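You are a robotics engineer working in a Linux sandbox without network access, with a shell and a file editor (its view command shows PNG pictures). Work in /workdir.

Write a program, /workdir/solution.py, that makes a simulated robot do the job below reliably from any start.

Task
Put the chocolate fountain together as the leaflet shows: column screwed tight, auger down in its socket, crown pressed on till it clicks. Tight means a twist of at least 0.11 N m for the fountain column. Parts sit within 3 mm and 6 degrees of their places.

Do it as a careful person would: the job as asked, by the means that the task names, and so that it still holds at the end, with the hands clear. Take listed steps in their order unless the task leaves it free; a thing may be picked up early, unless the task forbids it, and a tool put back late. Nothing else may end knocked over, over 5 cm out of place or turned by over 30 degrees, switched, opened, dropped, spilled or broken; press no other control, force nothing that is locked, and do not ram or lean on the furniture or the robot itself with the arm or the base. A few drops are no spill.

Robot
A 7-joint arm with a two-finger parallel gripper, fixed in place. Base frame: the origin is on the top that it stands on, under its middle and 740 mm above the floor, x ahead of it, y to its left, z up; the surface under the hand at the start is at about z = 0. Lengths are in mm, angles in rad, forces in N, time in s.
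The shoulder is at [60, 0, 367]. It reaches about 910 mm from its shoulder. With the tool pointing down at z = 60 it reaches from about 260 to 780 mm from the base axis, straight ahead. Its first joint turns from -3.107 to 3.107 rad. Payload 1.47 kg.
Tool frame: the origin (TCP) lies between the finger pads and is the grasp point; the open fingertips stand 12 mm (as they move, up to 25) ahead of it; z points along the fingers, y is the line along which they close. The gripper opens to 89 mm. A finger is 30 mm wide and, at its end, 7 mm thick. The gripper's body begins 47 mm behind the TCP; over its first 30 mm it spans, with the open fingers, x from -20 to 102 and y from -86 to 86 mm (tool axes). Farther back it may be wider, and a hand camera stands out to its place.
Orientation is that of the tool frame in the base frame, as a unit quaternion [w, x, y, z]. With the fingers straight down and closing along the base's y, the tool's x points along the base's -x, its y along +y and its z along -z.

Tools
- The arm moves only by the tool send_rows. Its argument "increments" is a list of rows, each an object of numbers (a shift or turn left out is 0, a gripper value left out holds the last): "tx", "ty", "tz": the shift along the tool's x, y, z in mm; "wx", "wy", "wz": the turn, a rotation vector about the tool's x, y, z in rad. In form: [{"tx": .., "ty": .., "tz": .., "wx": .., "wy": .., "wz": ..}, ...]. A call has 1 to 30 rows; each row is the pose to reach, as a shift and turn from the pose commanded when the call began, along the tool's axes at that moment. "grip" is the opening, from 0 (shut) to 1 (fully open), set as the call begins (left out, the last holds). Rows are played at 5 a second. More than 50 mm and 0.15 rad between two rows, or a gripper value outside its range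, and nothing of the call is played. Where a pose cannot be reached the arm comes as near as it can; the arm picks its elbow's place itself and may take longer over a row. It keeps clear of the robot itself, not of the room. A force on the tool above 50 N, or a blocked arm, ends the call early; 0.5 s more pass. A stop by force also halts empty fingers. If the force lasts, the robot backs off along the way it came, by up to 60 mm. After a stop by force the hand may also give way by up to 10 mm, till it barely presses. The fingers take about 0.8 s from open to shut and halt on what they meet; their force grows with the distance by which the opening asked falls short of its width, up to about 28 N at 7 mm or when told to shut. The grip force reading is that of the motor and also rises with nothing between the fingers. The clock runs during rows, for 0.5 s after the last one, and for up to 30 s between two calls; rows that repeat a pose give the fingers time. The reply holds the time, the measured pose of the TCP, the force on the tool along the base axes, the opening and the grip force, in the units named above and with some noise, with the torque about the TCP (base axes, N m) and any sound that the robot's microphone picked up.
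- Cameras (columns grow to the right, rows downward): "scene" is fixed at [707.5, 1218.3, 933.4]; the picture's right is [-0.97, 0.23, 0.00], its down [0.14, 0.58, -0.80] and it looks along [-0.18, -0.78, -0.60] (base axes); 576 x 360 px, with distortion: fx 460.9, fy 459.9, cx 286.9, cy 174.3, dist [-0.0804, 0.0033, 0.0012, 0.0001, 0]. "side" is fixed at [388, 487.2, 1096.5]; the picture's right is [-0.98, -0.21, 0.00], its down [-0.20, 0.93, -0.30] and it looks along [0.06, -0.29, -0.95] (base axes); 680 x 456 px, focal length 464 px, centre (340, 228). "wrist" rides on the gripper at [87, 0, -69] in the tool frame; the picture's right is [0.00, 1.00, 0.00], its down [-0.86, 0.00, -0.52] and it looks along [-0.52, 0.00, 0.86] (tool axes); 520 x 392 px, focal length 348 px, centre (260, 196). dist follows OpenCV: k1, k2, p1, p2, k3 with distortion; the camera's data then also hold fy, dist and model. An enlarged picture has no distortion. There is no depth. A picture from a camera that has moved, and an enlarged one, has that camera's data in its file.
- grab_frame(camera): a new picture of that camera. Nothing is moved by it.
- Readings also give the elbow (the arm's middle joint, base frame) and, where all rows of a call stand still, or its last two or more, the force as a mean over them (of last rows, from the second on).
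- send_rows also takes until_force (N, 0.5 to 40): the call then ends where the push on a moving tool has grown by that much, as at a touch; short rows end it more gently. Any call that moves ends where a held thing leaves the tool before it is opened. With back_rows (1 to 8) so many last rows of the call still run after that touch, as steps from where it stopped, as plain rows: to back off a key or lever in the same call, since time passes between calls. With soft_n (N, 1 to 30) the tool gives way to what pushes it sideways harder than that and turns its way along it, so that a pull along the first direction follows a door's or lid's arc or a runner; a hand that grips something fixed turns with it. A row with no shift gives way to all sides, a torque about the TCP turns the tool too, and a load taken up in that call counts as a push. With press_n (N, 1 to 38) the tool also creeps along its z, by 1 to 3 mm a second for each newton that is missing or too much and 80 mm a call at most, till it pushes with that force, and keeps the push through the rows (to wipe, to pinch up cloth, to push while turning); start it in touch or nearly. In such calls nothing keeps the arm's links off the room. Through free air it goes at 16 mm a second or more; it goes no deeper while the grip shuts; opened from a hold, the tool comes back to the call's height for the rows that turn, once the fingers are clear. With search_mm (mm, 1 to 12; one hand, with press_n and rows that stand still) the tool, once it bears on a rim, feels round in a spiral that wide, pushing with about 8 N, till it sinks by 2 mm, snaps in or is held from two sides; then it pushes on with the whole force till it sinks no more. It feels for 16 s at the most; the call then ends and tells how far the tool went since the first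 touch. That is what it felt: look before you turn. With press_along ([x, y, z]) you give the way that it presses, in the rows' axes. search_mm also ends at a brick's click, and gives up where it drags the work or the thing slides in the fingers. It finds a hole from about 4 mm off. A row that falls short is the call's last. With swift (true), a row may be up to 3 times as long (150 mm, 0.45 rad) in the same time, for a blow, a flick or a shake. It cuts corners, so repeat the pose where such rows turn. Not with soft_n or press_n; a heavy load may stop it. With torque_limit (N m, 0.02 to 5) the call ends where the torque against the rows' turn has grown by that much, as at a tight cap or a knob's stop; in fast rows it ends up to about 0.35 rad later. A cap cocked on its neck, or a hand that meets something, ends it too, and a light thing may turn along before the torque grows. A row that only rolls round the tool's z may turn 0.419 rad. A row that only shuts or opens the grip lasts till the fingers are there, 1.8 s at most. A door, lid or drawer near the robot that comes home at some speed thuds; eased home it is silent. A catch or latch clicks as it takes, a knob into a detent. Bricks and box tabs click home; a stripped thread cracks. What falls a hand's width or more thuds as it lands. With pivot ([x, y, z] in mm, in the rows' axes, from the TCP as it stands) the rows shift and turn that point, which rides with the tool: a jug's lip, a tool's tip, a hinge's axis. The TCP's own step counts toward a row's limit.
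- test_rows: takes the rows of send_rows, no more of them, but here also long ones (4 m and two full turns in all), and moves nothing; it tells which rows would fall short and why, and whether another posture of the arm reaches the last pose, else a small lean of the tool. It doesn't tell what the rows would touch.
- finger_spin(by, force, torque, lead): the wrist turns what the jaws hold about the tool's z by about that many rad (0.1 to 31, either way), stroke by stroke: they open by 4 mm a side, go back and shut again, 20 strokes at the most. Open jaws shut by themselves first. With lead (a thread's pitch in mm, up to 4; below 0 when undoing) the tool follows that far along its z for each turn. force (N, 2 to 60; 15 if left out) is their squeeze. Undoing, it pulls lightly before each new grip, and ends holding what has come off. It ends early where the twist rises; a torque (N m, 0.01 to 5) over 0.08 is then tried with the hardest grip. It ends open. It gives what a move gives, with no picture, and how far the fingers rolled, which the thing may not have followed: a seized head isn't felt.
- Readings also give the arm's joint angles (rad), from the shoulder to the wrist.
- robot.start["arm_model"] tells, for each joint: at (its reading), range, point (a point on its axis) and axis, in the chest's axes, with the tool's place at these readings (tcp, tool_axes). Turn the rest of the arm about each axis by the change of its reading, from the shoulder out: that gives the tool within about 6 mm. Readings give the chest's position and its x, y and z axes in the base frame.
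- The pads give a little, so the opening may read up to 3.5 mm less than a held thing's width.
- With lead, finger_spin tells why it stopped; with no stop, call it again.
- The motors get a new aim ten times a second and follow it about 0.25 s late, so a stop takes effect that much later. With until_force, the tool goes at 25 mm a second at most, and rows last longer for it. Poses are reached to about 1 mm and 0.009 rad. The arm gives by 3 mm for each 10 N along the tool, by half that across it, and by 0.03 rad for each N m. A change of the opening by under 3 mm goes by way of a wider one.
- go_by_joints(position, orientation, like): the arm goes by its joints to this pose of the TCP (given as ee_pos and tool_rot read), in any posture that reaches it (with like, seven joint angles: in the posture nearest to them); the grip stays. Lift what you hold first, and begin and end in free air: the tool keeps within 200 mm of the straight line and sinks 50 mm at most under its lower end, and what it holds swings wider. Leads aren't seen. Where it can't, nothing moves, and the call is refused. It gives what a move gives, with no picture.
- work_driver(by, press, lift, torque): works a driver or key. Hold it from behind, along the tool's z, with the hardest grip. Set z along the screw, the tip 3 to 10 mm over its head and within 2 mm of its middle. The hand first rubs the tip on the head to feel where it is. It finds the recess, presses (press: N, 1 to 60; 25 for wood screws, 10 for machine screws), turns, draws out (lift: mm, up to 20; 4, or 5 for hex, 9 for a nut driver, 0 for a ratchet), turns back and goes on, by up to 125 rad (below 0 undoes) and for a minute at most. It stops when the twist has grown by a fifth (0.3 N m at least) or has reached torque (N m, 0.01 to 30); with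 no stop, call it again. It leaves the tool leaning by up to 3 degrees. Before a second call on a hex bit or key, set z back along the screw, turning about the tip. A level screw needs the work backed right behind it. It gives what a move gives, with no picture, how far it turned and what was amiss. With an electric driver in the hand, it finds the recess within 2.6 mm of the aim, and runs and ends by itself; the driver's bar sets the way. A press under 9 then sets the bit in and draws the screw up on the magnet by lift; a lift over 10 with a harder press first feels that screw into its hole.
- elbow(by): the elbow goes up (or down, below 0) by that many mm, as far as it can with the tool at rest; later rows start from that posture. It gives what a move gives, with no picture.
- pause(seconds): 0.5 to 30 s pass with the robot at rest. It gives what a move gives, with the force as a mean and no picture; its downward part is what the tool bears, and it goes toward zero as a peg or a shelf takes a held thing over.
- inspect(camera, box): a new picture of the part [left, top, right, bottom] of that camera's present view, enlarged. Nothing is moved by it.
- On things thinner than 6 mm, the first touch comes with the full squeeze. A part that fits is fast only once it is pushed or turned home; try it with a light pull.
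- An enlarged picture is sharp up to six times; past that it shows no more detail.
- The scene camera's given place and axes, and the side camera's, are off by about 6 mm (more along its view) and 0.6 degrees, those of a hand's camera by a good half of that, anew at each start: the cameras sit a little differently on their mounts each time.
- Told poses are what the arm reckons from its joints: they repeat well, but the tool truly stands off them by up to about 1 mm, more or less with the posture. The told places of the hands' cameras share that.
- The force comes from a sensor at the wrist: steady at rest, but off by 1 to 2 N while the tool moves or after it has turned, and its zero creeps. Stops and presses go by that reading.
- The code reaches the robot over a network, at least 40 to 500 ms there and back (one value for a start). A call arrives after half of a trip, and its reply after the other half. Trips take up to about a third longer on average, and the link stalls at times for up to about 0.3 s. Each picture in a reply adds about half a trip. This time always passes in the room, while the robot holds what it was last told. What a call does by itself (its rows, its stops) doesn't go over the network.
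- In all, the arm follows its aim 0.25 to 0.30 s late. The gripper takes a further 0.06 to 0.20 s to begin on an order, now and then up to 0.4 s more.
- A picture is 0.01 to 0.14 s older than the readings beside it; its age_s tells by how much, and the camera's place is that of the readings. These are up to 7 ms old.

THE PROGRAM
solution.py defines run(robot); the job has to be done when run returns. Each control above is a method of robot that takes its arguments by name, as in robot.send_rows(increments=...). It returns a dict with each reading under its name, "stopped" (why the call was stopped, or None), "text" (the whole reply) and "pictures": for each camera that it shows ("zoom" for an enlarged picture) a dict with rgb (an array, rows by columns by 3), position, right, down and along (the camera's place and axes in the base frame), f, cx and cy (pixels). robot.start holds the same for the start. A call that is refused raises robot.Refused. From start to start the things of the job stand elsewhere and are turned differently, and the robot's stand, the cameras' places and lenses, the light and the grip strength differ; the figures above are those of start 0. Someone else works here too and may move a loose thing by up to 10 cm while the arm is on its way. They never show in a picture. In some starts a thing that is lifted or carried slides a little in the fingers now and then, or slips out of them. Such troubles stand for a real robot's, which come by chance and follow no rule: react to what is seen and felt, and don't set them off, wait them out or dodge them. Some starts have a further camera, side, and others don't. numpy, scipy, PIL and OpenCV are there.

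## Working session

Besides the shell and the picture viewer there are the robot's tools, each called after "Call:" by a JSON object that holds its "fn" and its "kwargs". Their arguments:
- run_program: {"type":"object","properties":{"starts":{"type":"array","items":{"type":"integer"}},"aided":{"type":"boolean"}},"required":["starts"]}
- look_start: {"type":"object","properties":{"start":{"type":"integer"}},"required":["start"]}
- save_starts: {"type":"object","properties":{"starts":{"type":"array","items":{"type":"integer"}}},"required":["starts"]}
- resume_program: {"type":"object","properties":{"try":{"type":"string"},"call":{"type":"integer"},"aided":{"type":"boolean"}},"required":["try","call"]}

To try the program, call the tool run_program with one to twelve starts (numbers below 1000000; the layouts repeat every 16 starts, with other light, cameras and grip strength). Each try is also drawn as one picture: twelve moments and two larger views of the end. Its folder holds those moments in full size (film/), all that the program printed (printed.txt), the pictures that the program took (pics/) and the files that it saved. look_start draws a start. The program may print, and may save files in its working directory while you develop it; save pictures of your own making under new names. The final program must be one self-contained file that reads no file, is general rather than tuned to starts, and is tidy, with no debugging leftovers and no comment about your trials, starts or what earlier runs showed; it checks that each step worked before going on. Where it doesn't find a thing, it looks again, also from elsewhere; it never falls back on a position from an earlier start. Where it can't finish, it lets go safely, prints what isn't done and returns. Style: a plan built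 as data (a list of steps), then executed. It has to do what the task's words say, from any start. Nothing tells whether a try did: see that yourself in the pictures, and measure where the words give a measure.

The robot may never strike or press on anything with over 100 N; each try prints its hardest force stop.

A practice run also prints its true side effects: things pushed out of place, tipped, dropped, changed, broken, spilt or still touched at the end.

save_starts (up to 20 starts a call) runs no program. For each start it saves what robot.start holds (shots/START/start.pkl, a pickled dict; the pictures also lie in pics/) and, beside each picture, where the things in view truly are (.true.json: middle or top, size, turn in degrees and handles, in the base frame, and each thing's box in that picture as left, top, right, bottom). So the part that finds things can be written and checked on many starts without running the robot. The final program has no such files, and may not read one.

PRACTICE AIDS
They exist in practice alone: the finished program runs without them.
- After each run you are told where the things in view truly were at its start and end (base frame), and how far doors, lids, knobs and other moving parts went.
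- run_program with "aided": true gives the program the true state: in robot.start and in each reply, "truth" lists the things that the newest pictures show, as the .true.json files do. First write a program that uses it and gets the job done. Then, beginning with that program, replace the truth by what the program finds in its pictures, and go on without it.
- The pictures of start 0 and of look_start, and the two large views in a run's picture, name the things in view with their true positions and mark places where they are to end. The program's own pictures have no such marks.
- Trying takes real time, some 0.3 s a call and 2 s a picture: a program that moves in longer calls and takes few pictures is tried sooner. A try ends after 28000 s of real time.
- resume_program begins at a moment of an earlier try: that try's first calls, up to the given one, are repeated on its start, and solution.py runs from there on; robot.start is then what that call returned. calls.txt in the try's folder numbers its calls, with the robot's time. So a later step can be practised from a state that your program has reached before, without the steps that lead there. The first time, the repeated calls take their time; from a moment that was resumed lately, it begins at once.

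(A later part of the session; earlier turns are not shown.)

View /workdir/v/a.png

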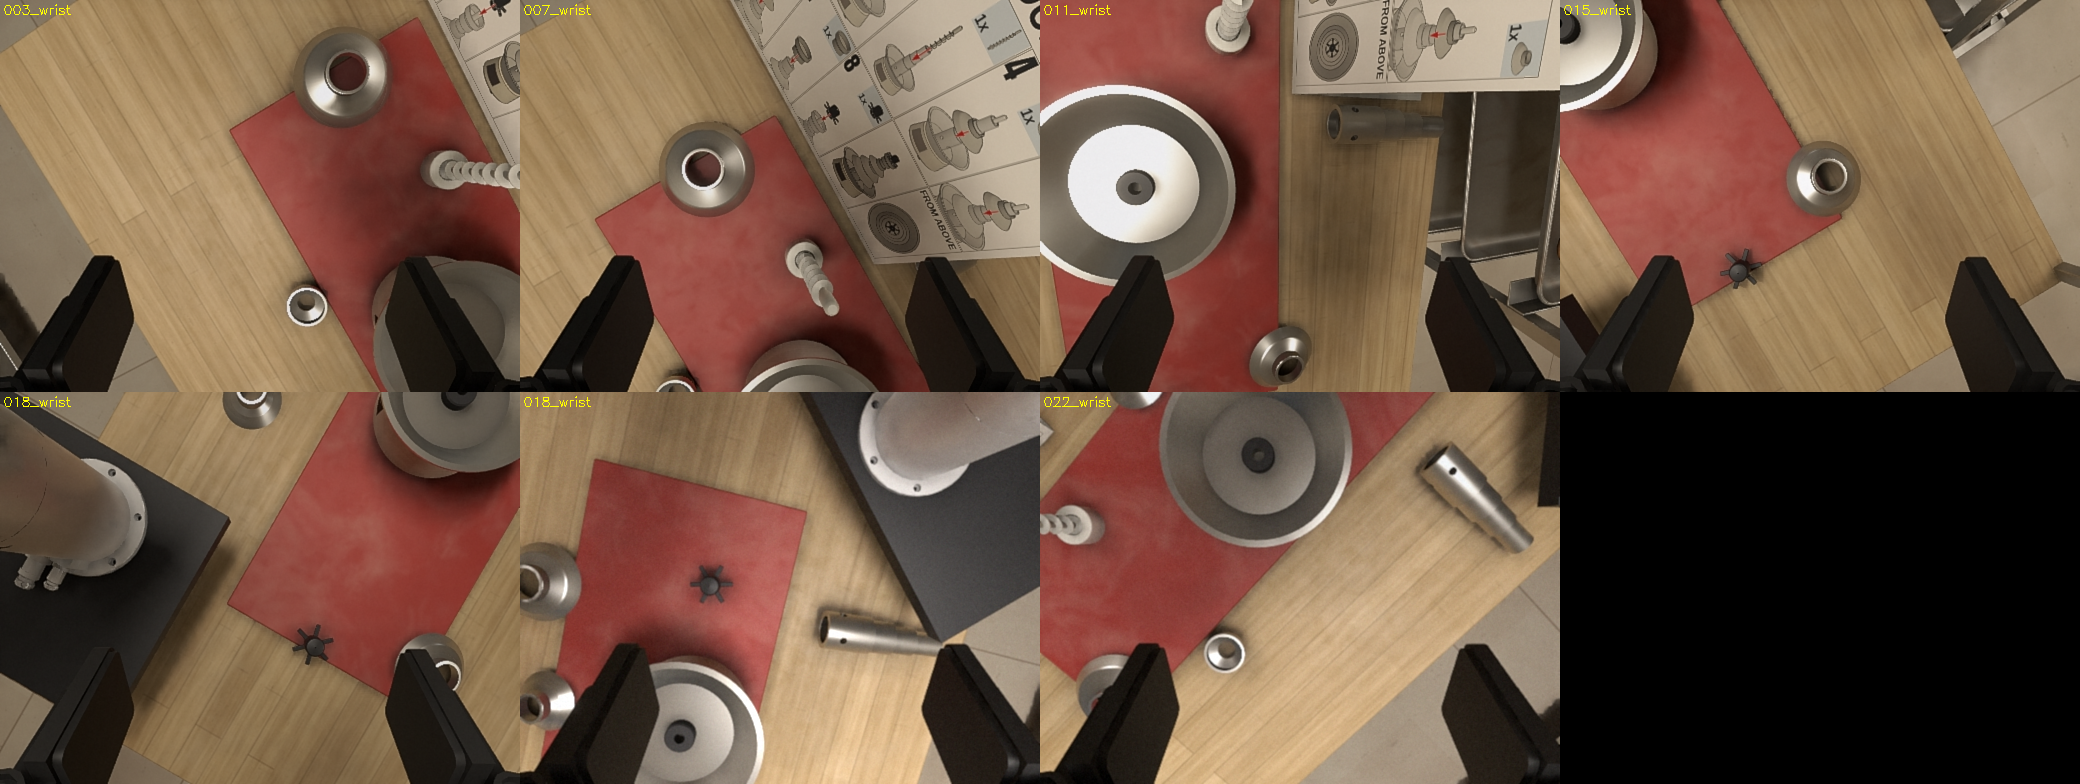

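```bash
cd /workdir && cat runs/006_start24/calls.txt | cut -c1-400 | head -20; cat runs/006_start24/printed.txt | cut -c1-600 | head -30; ls runs/006_start24 runs/006_start24/film; wc -l src/* dev/*
```

```text
1 1.7 s go_by_joints
2 3.4 s go_by_joints
3 7.5 s go_by_joints
4 9.0 s pause
5 9.4 s grab_frame
6 13.1 s go_by_joints
7 15.2 s go_by_joints
8 16.6 s pause
9 17.0 s grab_frame
10 19.4 s go_by_joints
11 21.8 s go_by_joints
12 23.2 s pause
13 23.6 s grab_frame
14 26.5 s go_by_joints
15 27.9 s pause
16 28.4 s grab_frame
-280 -130 the arm was stopped: the force on the tool passed its limit at 50 N (the readings are from after the stop); the commanded pose is now the measured one
-280 110 the arm was stopped: the arm was blocked; the commanded pose is now the measured one
[(456, 20), (478, 4), (478, 0), (479, 7)] 25
runs/006_start24:
calls.txt
film
film.png
pics
printed.txt
solution.py
survey.pkl

runs/006_start24/film:
00_0s.png
01_0s.png
02_8s.png
03_8s.png
04_13s.png
05_13s.png
06_19s.png
07_19s.png
08_27s.png
09_27s.png
10_29s.png
11_29s.png
   87 src/00_head.py
  125 src/10_shapes.py
  209 src/20_vision.py
   27 src/25_search.py
  323 src/30_arm.py
   59 src/40_eyes.py
    2 dev/build.sh
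   24 dev/lib.py
   32 dev/meas.py
   30 dev/meas2.py
   36 dev/mini.py
   19 dev/rect.py
   23 dev/rings.py
   31 dev/t1.py
   12 dev/t2.py
    7 dev/t3.py
   15 dev/t4.py
    4 dev/t5.py
   11 dev/x_survey.py
 1076 total
```

View /workdir/runs/006_start24/film.png

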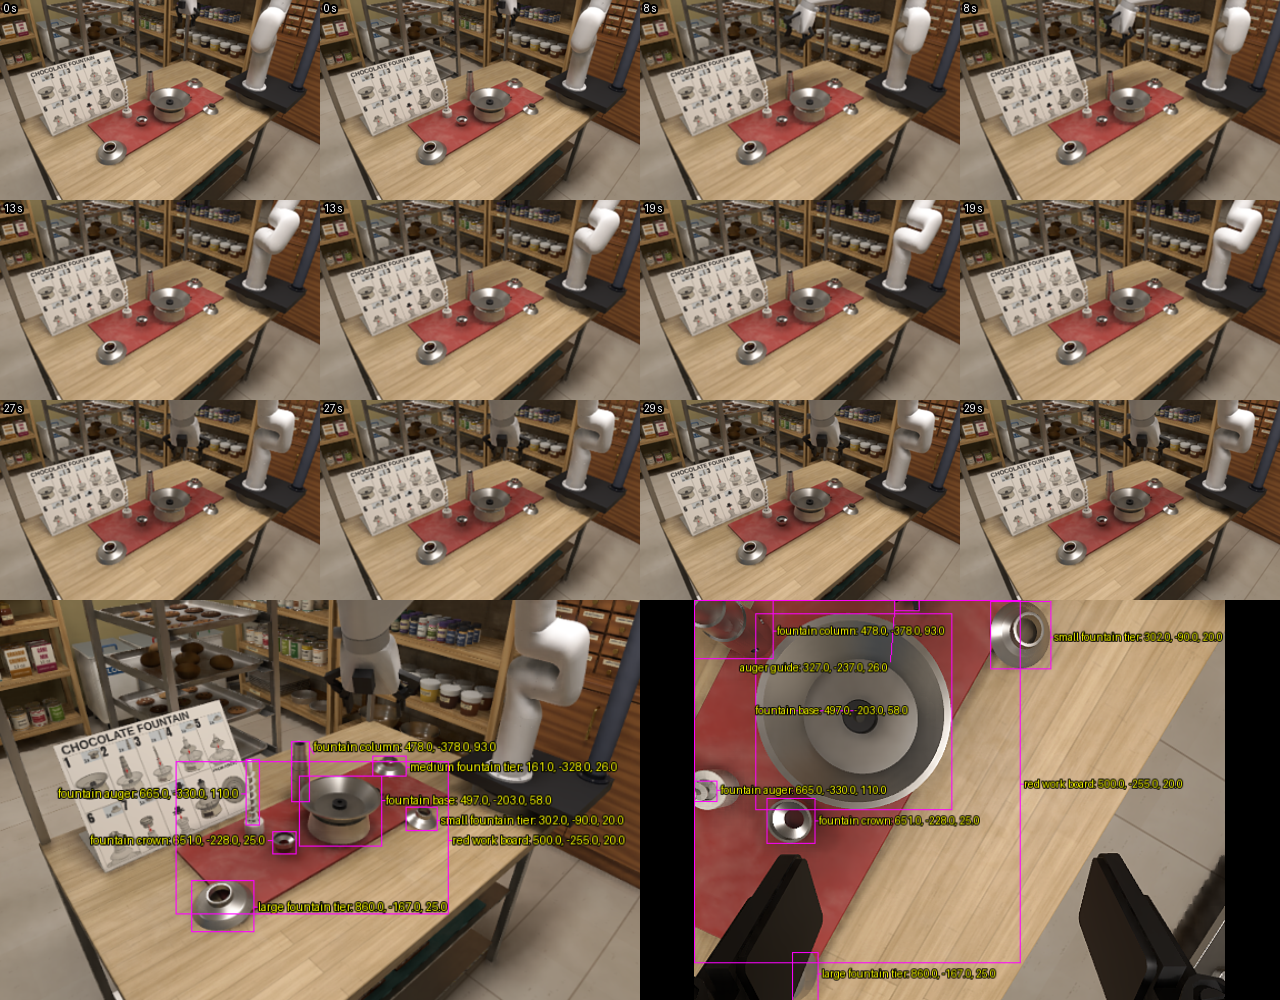

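```bash
cd /workdir && cat src/00_head.py src/10_shapes.py src/20_vision.py
```

```text
"""Puts the chocolate fountain together in the leaflet's order.

The parts are found by matching the edges of their shapes to the hand camera's pictures.
The job is the list PLAN at the end of the file. Lengths are in mm, angles in rad unless
named as degrees, and a pose is a 4 x 4 matrix in the robot's base frame.
"""
from collections import namedtuple
from itertools import product

import cv2
import numpy as np
from numpy.lib.stride_tricks import sliding_window_view
from numpy.linalg import inv, norm
from scipy.optimize import least_squares
from scipy.spatial.transform import Rotation

X, Y, Z = np.eye(3)


class Trouble(Exception):
    """A step did not go as meant."""


# ---------------------------------------------------------------- geometry

def unit(v):
    return v / (norm(v, axis=-1, keepdims=True) + 1e-12)


def pose(shift=(0, 0, 0), turn=(0, 0, 0)):
    T = np.eye(4)
    T[:3, :3] = cv2.Rodrigues(np.array(turn, float))[0]
    T[:3, 3] = shift
    return T


def frame(origin, z, x=None):
    """The pose at origin with that z axis, and its x axis as near to x as may be."""
    z = unit(np.asarray(z, float))
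    if x is None:
        x = X if abs(z[0]) < 0.9 else Y
    y = unit(np.cross(z, x))
    T = np.eye(4)
    T[:3] = np.c_[np.cross(y, z), y, z, origin]
    return T


def carry(T, points):
    return np.asarray(points, float) @ T[:3, :3].T + T[:3, 3]


def local(T, points):
    return (np.asarray(points, float) - T[:3, 3]) @ T[:3, :3]


def on_axis(T, height):
    return T[:3, 3] + height * T[:3, 2]


def shifted(T, shift):
    return pose(shift) @ T


def turned(T, turn, about):
    return pose(about, turn) @ pose(-np.asarray(about)) @ T


def turn_of(T):
    return Rotation.from_matrix(T[..., :3, :3]).as_rotvec()


def heading(angle):
    return np.array([np.cos(angle), np.sin(angle), 0.0])


def degrees_between(a, b):
    return float(np.degrees(np.arccos(np.clip(unit(a) @ unit(b), -1, 1))))


def corners(xs, ys, zs):
    return np.array(list(product(xs, ys, zs)), float)


def around(count):
    return np.arange(count) * 2 * np.pi / count


# ---------------------------------------------------------------- the parts' shapes

class Shape:
    """A body of revolution about z.

    profile: corners (radius, height, weight) of its section, counterclockwise; the weight
    tells how clearly the corner shows as a ring. fins: outlines, counterclockwise, of flat
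    pieces that stand out from the body.
    """

    def __init__(self, profile, fins=(), fin_thickness=0.0, spin_period=0.0, envelope=None):
        profile = np.array(profile, float)
        self.rings = profile[profile[:, 2] > 0]
        self.start, self.end = profile[:, :2], np.roll(profile[:, :2], -1, axis=0)
        self.normal = unit((self.end - self.start)[:, ::-1] * [1, -1])
        self.fins, self.fin_thickness = np.array(fins, float).reshape(-1, 2, 3), fin_thickness
        self.spin_period = spin_period
        self.envelope = self.start if envelope is None else np.array(envelope, float)
        self.radius, self.height = self.envelope.max(axis=0)
        self.reach = np.hypot(self.radius, self.height / 2)
        solid = np.ones((int(self.height) + 241, int(self.radius) + 121), np.uint8)
        cv2.fillPoly(solid, [np.round(self.envelope + [0, 120]).astype(np.int32)], 0)
        self.field = cv2.distanceTransform(solid, cv2.DIST_L2, cv2.DIST_MASK_PRECISE)

    def middle(self, T):
        return on_axis(T, self.height / 2)

    def distance(self, T, points):
        """How far the points are from the body at pose T, up to about 120 mm."""
        p = local(T, points)
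        rows = np.clip(p[..., 2] + 120.5, 0, self.field.shape[0] - 1).astype(int)
        columns = np.minimum(np.hypot(p[..., 0], p[..., 1]) + 0.5, self.field.shape[1] - 1).astype(int)
        return self.field[rows, columns]

    def hides(self, points, eye):
        """Which points the body hides from the eye, all in the body's own frame."""
        d = unit(eye - points)
        nr, nh = self.normal.T
        a, b, e = ((m[:, :2] * n[:, :2]).sum(1)[:, None] for m, n in ((d, d), (points, d), (points, points)))
        u = (self.normal * self.start).sum(1) - nh * points[:, 2:]
        v = nh * d[:, 2:]
        disc = nr ** 2 * (b * b - a * e) + 2 * b * u * v + a * u * u + e * v * v
        root = np.abs(nr) * np.sqrt(np.maximum(disc, 0))
        low, high = np.minimum(self.start, self.end) - 0.01, np.maximum(self.start, self.end) + 0.01
        far = norm(eye - points, axis=1)[:, None]
        hidden = np.zeros(len(points), bool)
        for sign in (1, -1):
            t = (sign * root - nr ** 2 * b - u * v) / (nr ** 2 * a - v * v + 1e-12)
            r, h = np.sqrt(np.abs(a * t * t + 2 * b * t + e)), points[:, 2:] + t * d[:, 2:]
            hidden |= ((disc >= 0) & (t > 0.4) & (t < far) & (r > low[:, 0]) & (r < high[:, 0])
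                       & (h > low[:, 1]) & (h < high[:, 1])).any(1)
        return hidden

    def edges(self, eye, step):
        """Points, tangents and weights of the edges that the eye sees, in the body's frame."""
        points, tangents, weights = [], [], []
        for r, h, weight in self.rings:
            angle = around(max(8, int(2 * np.pi * r / step)))
            c, s = np.cos(angle), np.sin(angle)
            points.append(np.stack([r * c, r * s, h + 0 * c], 1))
            tangents.append(np.stack([-s, c, 0 * c], 1))
            weights.append(weight + 0 * c)
        to_eye = eye - self.fins[:, 0]
        upper_edge = np.sign(np.cross(self.fins[:, 1] - self.fins[:, 0], to_eye)[:, 2] * to_eye[:, 2])
        lines = list(self.fins + upper_edge[:, None, None] * self.fin_thickness / 2 * Z)
        away, bearing = np.hypot(eye[0], eye[1]) + 1e-9, np.arctan2(eye[1], eye[0])
        for (r0, h0), (r1, h1), (nr, nh) in zip(self.start, self.end, self.normal):
            cosine = (r0 - nh * (eye[2] - h0) / nr) / away if nr > 0.1 else 2
            if abs(cosine) < 1 and h1 - h0 > 2:
                for side in (1, -1):
                    out = heading(bearing + side * np.arccos(cosine))
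                    lines.append((r0 * out + h0 * Z, r1 * out + h1 * Z))
        a, b = np.reshape(lines, (-1, 2, 3)).transpose(1, 0, 2)
        lengths = norm(b - a, axis=1)
        run = np.arange(step / 2, lengths.sum(), step)
        line = np.searchsorted(np.cumsum(lengths), run)
        tangents.append(unit(b - a)[line])
        points.append(b[line] - (np.cumsum(lengths)[line] - run)[:, None] * tangents[-1])
        weights.append(np.ones(len(run)))
        points, tangents, weights = map(np.concatenate, (points, tangents, weights))
        seen = ~self.hides(points, eye)
        return points[seen], tangents[seen], weights[seen]


def tier_shape(rim, knee, bore, height):
    neck = height - 13
    return Shape([(rim, 0, 1), (*knee, 0), (bore + 4.1, neck, 0.6), (bore + 4.1, height - 0.7, 0.3),
                  (bore + 3.3, height, 0.8), (bore, height, 1), (bore, neck - 1.4, 0.7), (bore + 1.5, neck - 3, 0),
                  (knee[0] - 1, knee[1] - 2.5, 0), (rim - 3, 0, 0.5)])


def spokes(inner, outer, half_width, height):
    outline = [(inner, -half_width, height), (outer, -half_width, height),
               (outer, half_width, height), (inner, half_width, height)]
    return [carry(pose(turn=angle * Z), line) for angle in around(6) for line in zip(outline, outline[1:])]


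def helix(radius, low, high, pitch):
    points = [radius * heading(2 * np.pi * h / pitch) + h * Z for h in np.arange(low, high, pitch / 24)]
    return list(zip(points, points[1:]))


SHAPES = {
    'base': Shape([(0, 3.5, 0), (78, 3.5, 0.5), (68, 56, 0), (64, 60, 0), (98, 93.5, 0), (98, 96, 1), (90.9, 96, 1),
                   (62, 66, 1), (17.9, 66, 1), (17.9, 76.5, 1), (16.4, 78, 1), (6.45, 78, 1), (6.45, 66, 0),
                   (0, 66, 0)]),
    'column': Shape([(25, 0, 0.7), (25, 62, 0.8), (22, 62, 0.6), (22, 94, 0.8), (19, 94, 0.6), (19, 126, 0.8),
                     (16, 126, 0.6), (16, 165, 1.5), (13.4, 165, 0.5), (12.4, 164, 1.5), (12.4, 14, 0),
                     (18.4, 14, 0), (18.4, 1, 1), (19.4, 0, 1)]),
    'auger': Shape([(0, 0, 0), (4.5, 0, 0), (4.5, 167.5, 0), (6, 169.5, 0.5), (6, 197, 0.5), (3.7, 200, 1),
                    (0, 200, 0)],
                   envelope=[(0, 0), (6, 0), (11, 15), (11, 166), (6, 169), (6, 200), (0, 200)]),
    'holder': Shape([(23.5, 0, 0.7), (23.5, 28, 1), (21.5, 30, 0), (12.5, 30, 0.5), (12.5, 0, 0)]),
    'large tier': tier_shape(64, (49, 14), 22.4, 35),
    'medium tier': tier_shape(52, (40, 11.5), 19.4, 31),
    'small tier': tier_shape(41, (31, 10), 16.4, 28),
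    'crown': Shape([(20.5, 0, 0.5), (20.5, 14, 0), (27, 19, 0.5), (27, 30, 1), (24, 30, 1), (24, 20, 0.8),
                    (12.4, 15.5, 1), (12.4, 12, 0.4), (16.2, 12, 0), (16.2, 1, 0.5), (17.2, 0, 0.5)]),
    'guide': Shape([(11.5, 0, 0.3), (11.5, 7, 0), (12.4, 7, 0), (12.4, 29, 0.7), (10.5, 31, 0), (0.9, 31, 0.5),
                    (0.9, 26, 0), (6.6, 26, 0), (6.6, 0, 0.5)],
                   fins=spokes(12.5, 27.9, 2.85, 9), fin_thickness=2.5, spin_period=np.pi / 3,
                   envelope=[(0, 0), (12, 0), (12, 7), (28, 7), (28, 11), (12.4, 11), (12.4, 31), (0, 31)]),
}


# ---------------------------------------------------------------- seeing

Sight = namedtuple('Sight', 'score pose')


class View:
    """A picture, the pose of its camera, and what is known to stand in the way."""

    def __init__(self, rgb, camera, f, centre):
        self.rgb, self.camera, self.f, self.centre = rgb, camera, f, np.array(centre, float)
        self.size = np.array(rgb.shape[1::-1])
        self.free = np.ones(rgb.shape[:2], np.uint8)
        self._gradient = self._responses = None

    @classmethod
    def of(cls, picture, mount=np.eye(4)):
        camera = np.eye(4)
        camera[:3] = np.c_[picture['right'], picture['down'], picture['along'], picture['position']]
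        rgb, f, centre = np.asarray(picture['rgb']), picture['f'], (picture['cx'] - 0.5, picture['cy'] - 0.5)
        if np.any(picture.get('dist', 0)):
            lens, ideal = (np.array([[f, 0, centre[0]], [0, fy, centre[1]], [0, 0, 1]])
                           for fy in (picture.get('fy', f), f))
            rgb = cv2.undistort(rgb, lens, np.array(picture['dist'], float), None, ideal)
        return cls(rgb, camera @ mount, f, centre)

    @property
    def eye(self):
        return self.camera[:3, 3]

    def project(self, points):
        p = local(self.camera, points)
        return self.centre + self.f * p[..., :2] / np.maximum(p[..., 2:], 1.0)

    def ray(self, pixels):
        xy = (np.asarray(pixels, float) - self.centre) / self.f
        return xy @ self.camera[:3, :2].T + self.camera[:3, 2]

    def at_height(self, pixels, z):
        ray = self.ray(pixels)
        return self.eye + ray * (z - self.eye[2]) / np.minimum(ray[..., 2:], -1e-3)

    def pixel_size(self, point):
        return max(local(self.camera, point)[2], 20.0) / self.f

    def cover(self, points):
        """Marks the convex body with these corners as standing before the camera."""
        cv2.fillConvexPoly(self.free, cv2.convexHull(np.clip(self.project(points), -3e4, 3e4).astype(np.int32)), 0)

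    def shows(self, pixels):
        inside = np.all((pixels > 2) & (pixels < self.size - 3), axis=-1)
        index = np.clip(pixels + 0.5, 0, self.size - 1).astype(int)
        return inside & (self.free[index[..., 1], index[..., 0]] > 0)

    def reduced(self, factor):
        """The same view with pixels a whole number of times as large."""
        factor = max(1, int(round(factor)))
        if factor == 1:
            return self
        w, h = self.size // factor
        small = View(cv2.resize(self.rgb[:h * factor, :w * factor], (w, h), interpolation=cv2.INTER_AREA),
                     self.camera, self.f / factor, (self.centre + 0.5) / factor - 0.5)
        small.free = self.free[:h * factor:factor, :w * factor:factor].copy()
        return small

    def gradient(self):
        """The colours' slopes along columns and rows, in units of a faint edge."""
        if self._gradient is None:
            image = cv2.GaussianBlur(np.log(self.rgb.astype(np.float32) + 25), (0, 0), 0.9)
            gx, gy = cv2.Sobel(image, cv2.CV_32F, 1, 0) / 8, cv2.Sobel(image, cv2.CV_32F, 0, 1) / 8
            faint = 0.008 + 3 * float(np.percentile(norm(gx[::3, ::3], axis=2), 30))
            self._gradient = gx / faint, gy / faint
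        return self._gradient

    def responses(self):
        """For eight directions of an edge, how clearly one runs through each pixel."""
        if self._responses is None:
            gx, gy = self.gradient()
            xx, xy, yy = (gx * gx).sum(2), (gx * gy).sum(2), (gy * gy).sum(2)
            across = np.array([np.sqrt(np.abs(np.sin(a) ** 2 * xx - np.sin(2 * a) * xy + np.cos(a) ** 2 * yy))
                               for a in around(8) / 2], np.float32)
            clear = np.maximum(across - 1.5 * np.roll(across, 4, axis=0), 0)
            clear /= clear + 1 + 0.5 * cv2.dilate(across.max(0), np.ones((5, 5), np.uint8))
            self._responses = 2.5 * np.array([c - cv2.GaussianBlur(c, (0, 0), 5) for c in clear]) * self.free
        return self._responses

    def outline(self, shape, T, step, others=()):
        """The shape's visible edge points, their pixels, directions in the picture, and weights."""
        points, tangents, weights = shape.edges(local(T, self.eye), step)
        world = carry(T, points)
        seen = np.ones(len(points), bool)
        sight_line = unit(shape.middle(T) - self.eye)
        for other, place in others:
            if norm(np.cross(other.middle(place) - self.eye, sight_line)) < other.reach + shape.reach:
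                seen &= ~other.hides(local(place, world), local(place, self.eye))
        pixels = self.project(world)
        along = unit(self.project(carry(T, points + 0.1 * tangents)) - pixels)
        return points[seen], pixels[seen], along[seen], weights[seen]

    def slide(self, shape, T, span, others=()):
        """How well the outline matches at each shift of up to span pixels."""
        step = max(3 * self.pixel_size(shape.middle(T)), shape.reach / 14)
        _, pixels, along, weights = self.outline(shape, T, step, others)
        total = weights.sum() + 8
        near = np.all((pixels > -span) & (pixels < self.size - 1 + span), axis=1)
        if not near.any():
            return np.zeros((2 * span + 1,) * 2, np.float32)
        index = np.round(pixels[near]).astype(int)
        low, high = index.min(0) - span, index.max(0) + span + 1
        before, after = np.maximum(-low, 0), np.maximum(high - self.size, 0)
        patch = np.pad(self.responses()[:, max(low[1], 0):high[1], max(low[0], 0):high[0]],
                       ((0, 0), (before[1], after[1]), (before[0], after[0])))
        direction = np.round(np.arctan2(along[near, 1], along[near, 0]) * 8 / np.pi).astype(int) % 8
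        index -= low + span
        windows = sliding_window_view(patch, (2 * span + 1,) * 2, axis=(1, 2))[direction, index[:, 1], index[:, 0]]
        return np.einsum('n,nij->ij', (weights[near] / total).astype(np.float32), windows)

    def edges_near(self, pixels, normals, span):
        """Offsets and strengths of the four clearest edges along each normal."""
        offsets = np.arange(-span - 1, span + 2)
        grid = (pixels[:, None] + offsets[:, None] * normals[:, None]).astype(np.float32)
        gx, gy = (cv2.remap(g, grid, None, cv2.INTER_CUBIC) for g in self.gradient())
        nx, ny = normals[:, None, :1], normals[:, None, 1:]
        across, lengthwise = norm(gx * nx + gy * ny, axis=2), norm(gx * ny - gy * nx, axis=2)
        left, mid, right = across[:, :-2], across[:, 1:-1], across[:, 2:]
        clear = np.maximum(mid - 2 * lengthwise[:, 1:-1] - 0.3, 0) * ((mid >= left) & (mid > right))
        exact = offsets[1:-1] + np.clip(0.5 * (right - left) / (2 * mid - left - right + 1e-9), -0.5, 0.5)
        best = np.argsort(-clear, axis=1)[:, :4]
        clear = np.take_along_axis(clear, best, 1)
        return np.take_along_axis(exact, best, 1), clear / (clear + 0.6)


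class Trace:
    """The edges of one view that lie near a shape's outline."""

    def __init__(self, view, shape, T, span_mm, others=()):
        self.view, self.scale = view, view.pixel_size(shape.middle(T))
        step = max(2 * self.scale, shape.reach / 50)
        points, pixels, along, weights = view.outline(shape, T, step, others)
        shown = view.shows(pixels)
        self.points, self.pixels, self.weights = points[shown], pixels[shown], weights[shown]
        self.normals = along[shown, ::-1] * [1, -1]
        self.offsets = self.strengths = np.zeros((0, 4))
        if shown.any():
            self.offsets, self.strengths = view.edges_near(self.pixels, self.normals, int(span_mm / self.scale) + 2)

    def misses(self, world, blur):
        """For each point, how many pixels off its edge lies and how surely it has one."""
        moved = ((self.view.project(world) - self.pixels) * self.normals).sum(1)
        miss = self.offsets - moved[:, None]
        pull = self.strengths * np.exp(-0.5 * (miss / max(blur / self.scale, 0.7)) ** 2)
        total = pull.sum(1)
        return (pull * miss).sum(1) / (total + 1e-9), self.weights * total / (total + 0.25), pull.max(1, initial=0)

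    def support(self, T):
        return self.weights @ self.misses(carry(T, self.points), 0.3)[2]


def refine(views, shape, T, others=(), blur=1.5, slack=(30, 30, 30, 0.5, 0.5, 0.5), expected=None):
    """Draws the pose T onto the pictures' edges.

    slack: how far the shape's middle may shift from the expected pose, and the shape turn,
    along the base axes. The score is the share of the outline that the pictures bear out.
    """
    expected = T if expected is None else expected
    stiffness = np.diag(1 / np.square(slack))
    traces = []
    for blur in [b for b in (blur, blur / 2, blur / 4) if b > 0.3] + [0.2]:
        traces = [Trace(view, shape, T, 2.5 * blur, others) for view in views]
        for _ in range(5):
            middle = shape.middle(T)
            A = stiffness.copy()
            b = stiffness @ np.r_[shape.middle(expected) - middle, turn_of(expected @ inv(T))]
            if not shape.spin_period:
                A[3:, 3:] += 1e8 * np.outer(T[:3, 2], T[:3, 2])
            for trace in traces:
                world = carry(T, trace.points)
                miss, weight, _ = trace.misses(world, blur)
                p = local(trace.view.camera, world)
                slope = np.c_[trace.normals, -(trace.normals * p[:, :2]).sum(1) / p[:, 2]] * trace.view.f / p[:, 2:]
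                slope = slope @ trace.view.camera[:3, :3].T
                J = np.c_[slope, np.cross(world - middle, slope)]
                weight = weight * 40 / (trace.weights.sum() + 40) / max(blur / trace.scale, 0.5) ** 2
                A += J.T @ (J * weight[:, None])
                b += J.T @ (weight * miss)
            change = np.linalg.solve(A, b)
            T = shifted(turned(T, change[3:], middle), change[:3])
    return Sight(sum(t.support(T) for t in traces) / (sum(t.weights.sum() for t in traces) + 15), T)


def match(view, shape, guesses, span_mm, others=(), level=True, keep=4, **how):
    """The best fit that begins at one of the guessed poses, shifted by up to span_mm.

    level: the shift keeps the height, else the distance from the camera.
    """
    scale = view.pixel_size(shape.middle(guesses[0]))
    coarse = view.reduced(np.clip(shape.reach / 55, 0.6, 1.3) / scale)
    span = int(span_mm / coarse.pixel_size(shape.middle(guesses[0]))) + 1
    found = []
    for T in guesses:
        _, score, _, at = cv2.minMaxLoc(coarse.slide(shape, T, span, others))
        middle = shape.middle(T)
        pixel = coarse.project(middle) + at - span
        spot = (coarse.at_height(pixel, middle[2]) if level
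                else coarse.eye + coarse.ray(pixel) * local(coarse.camera, middle)[2])
        found.append(Sight(score, shifted(T, spot - middle)))
    found.sort(key=lambda sight: -sight.score)
    return max((refine([view], shape, T, others, **how) for _, T in found[:keep]), key=lambda sight: sight.score)
```

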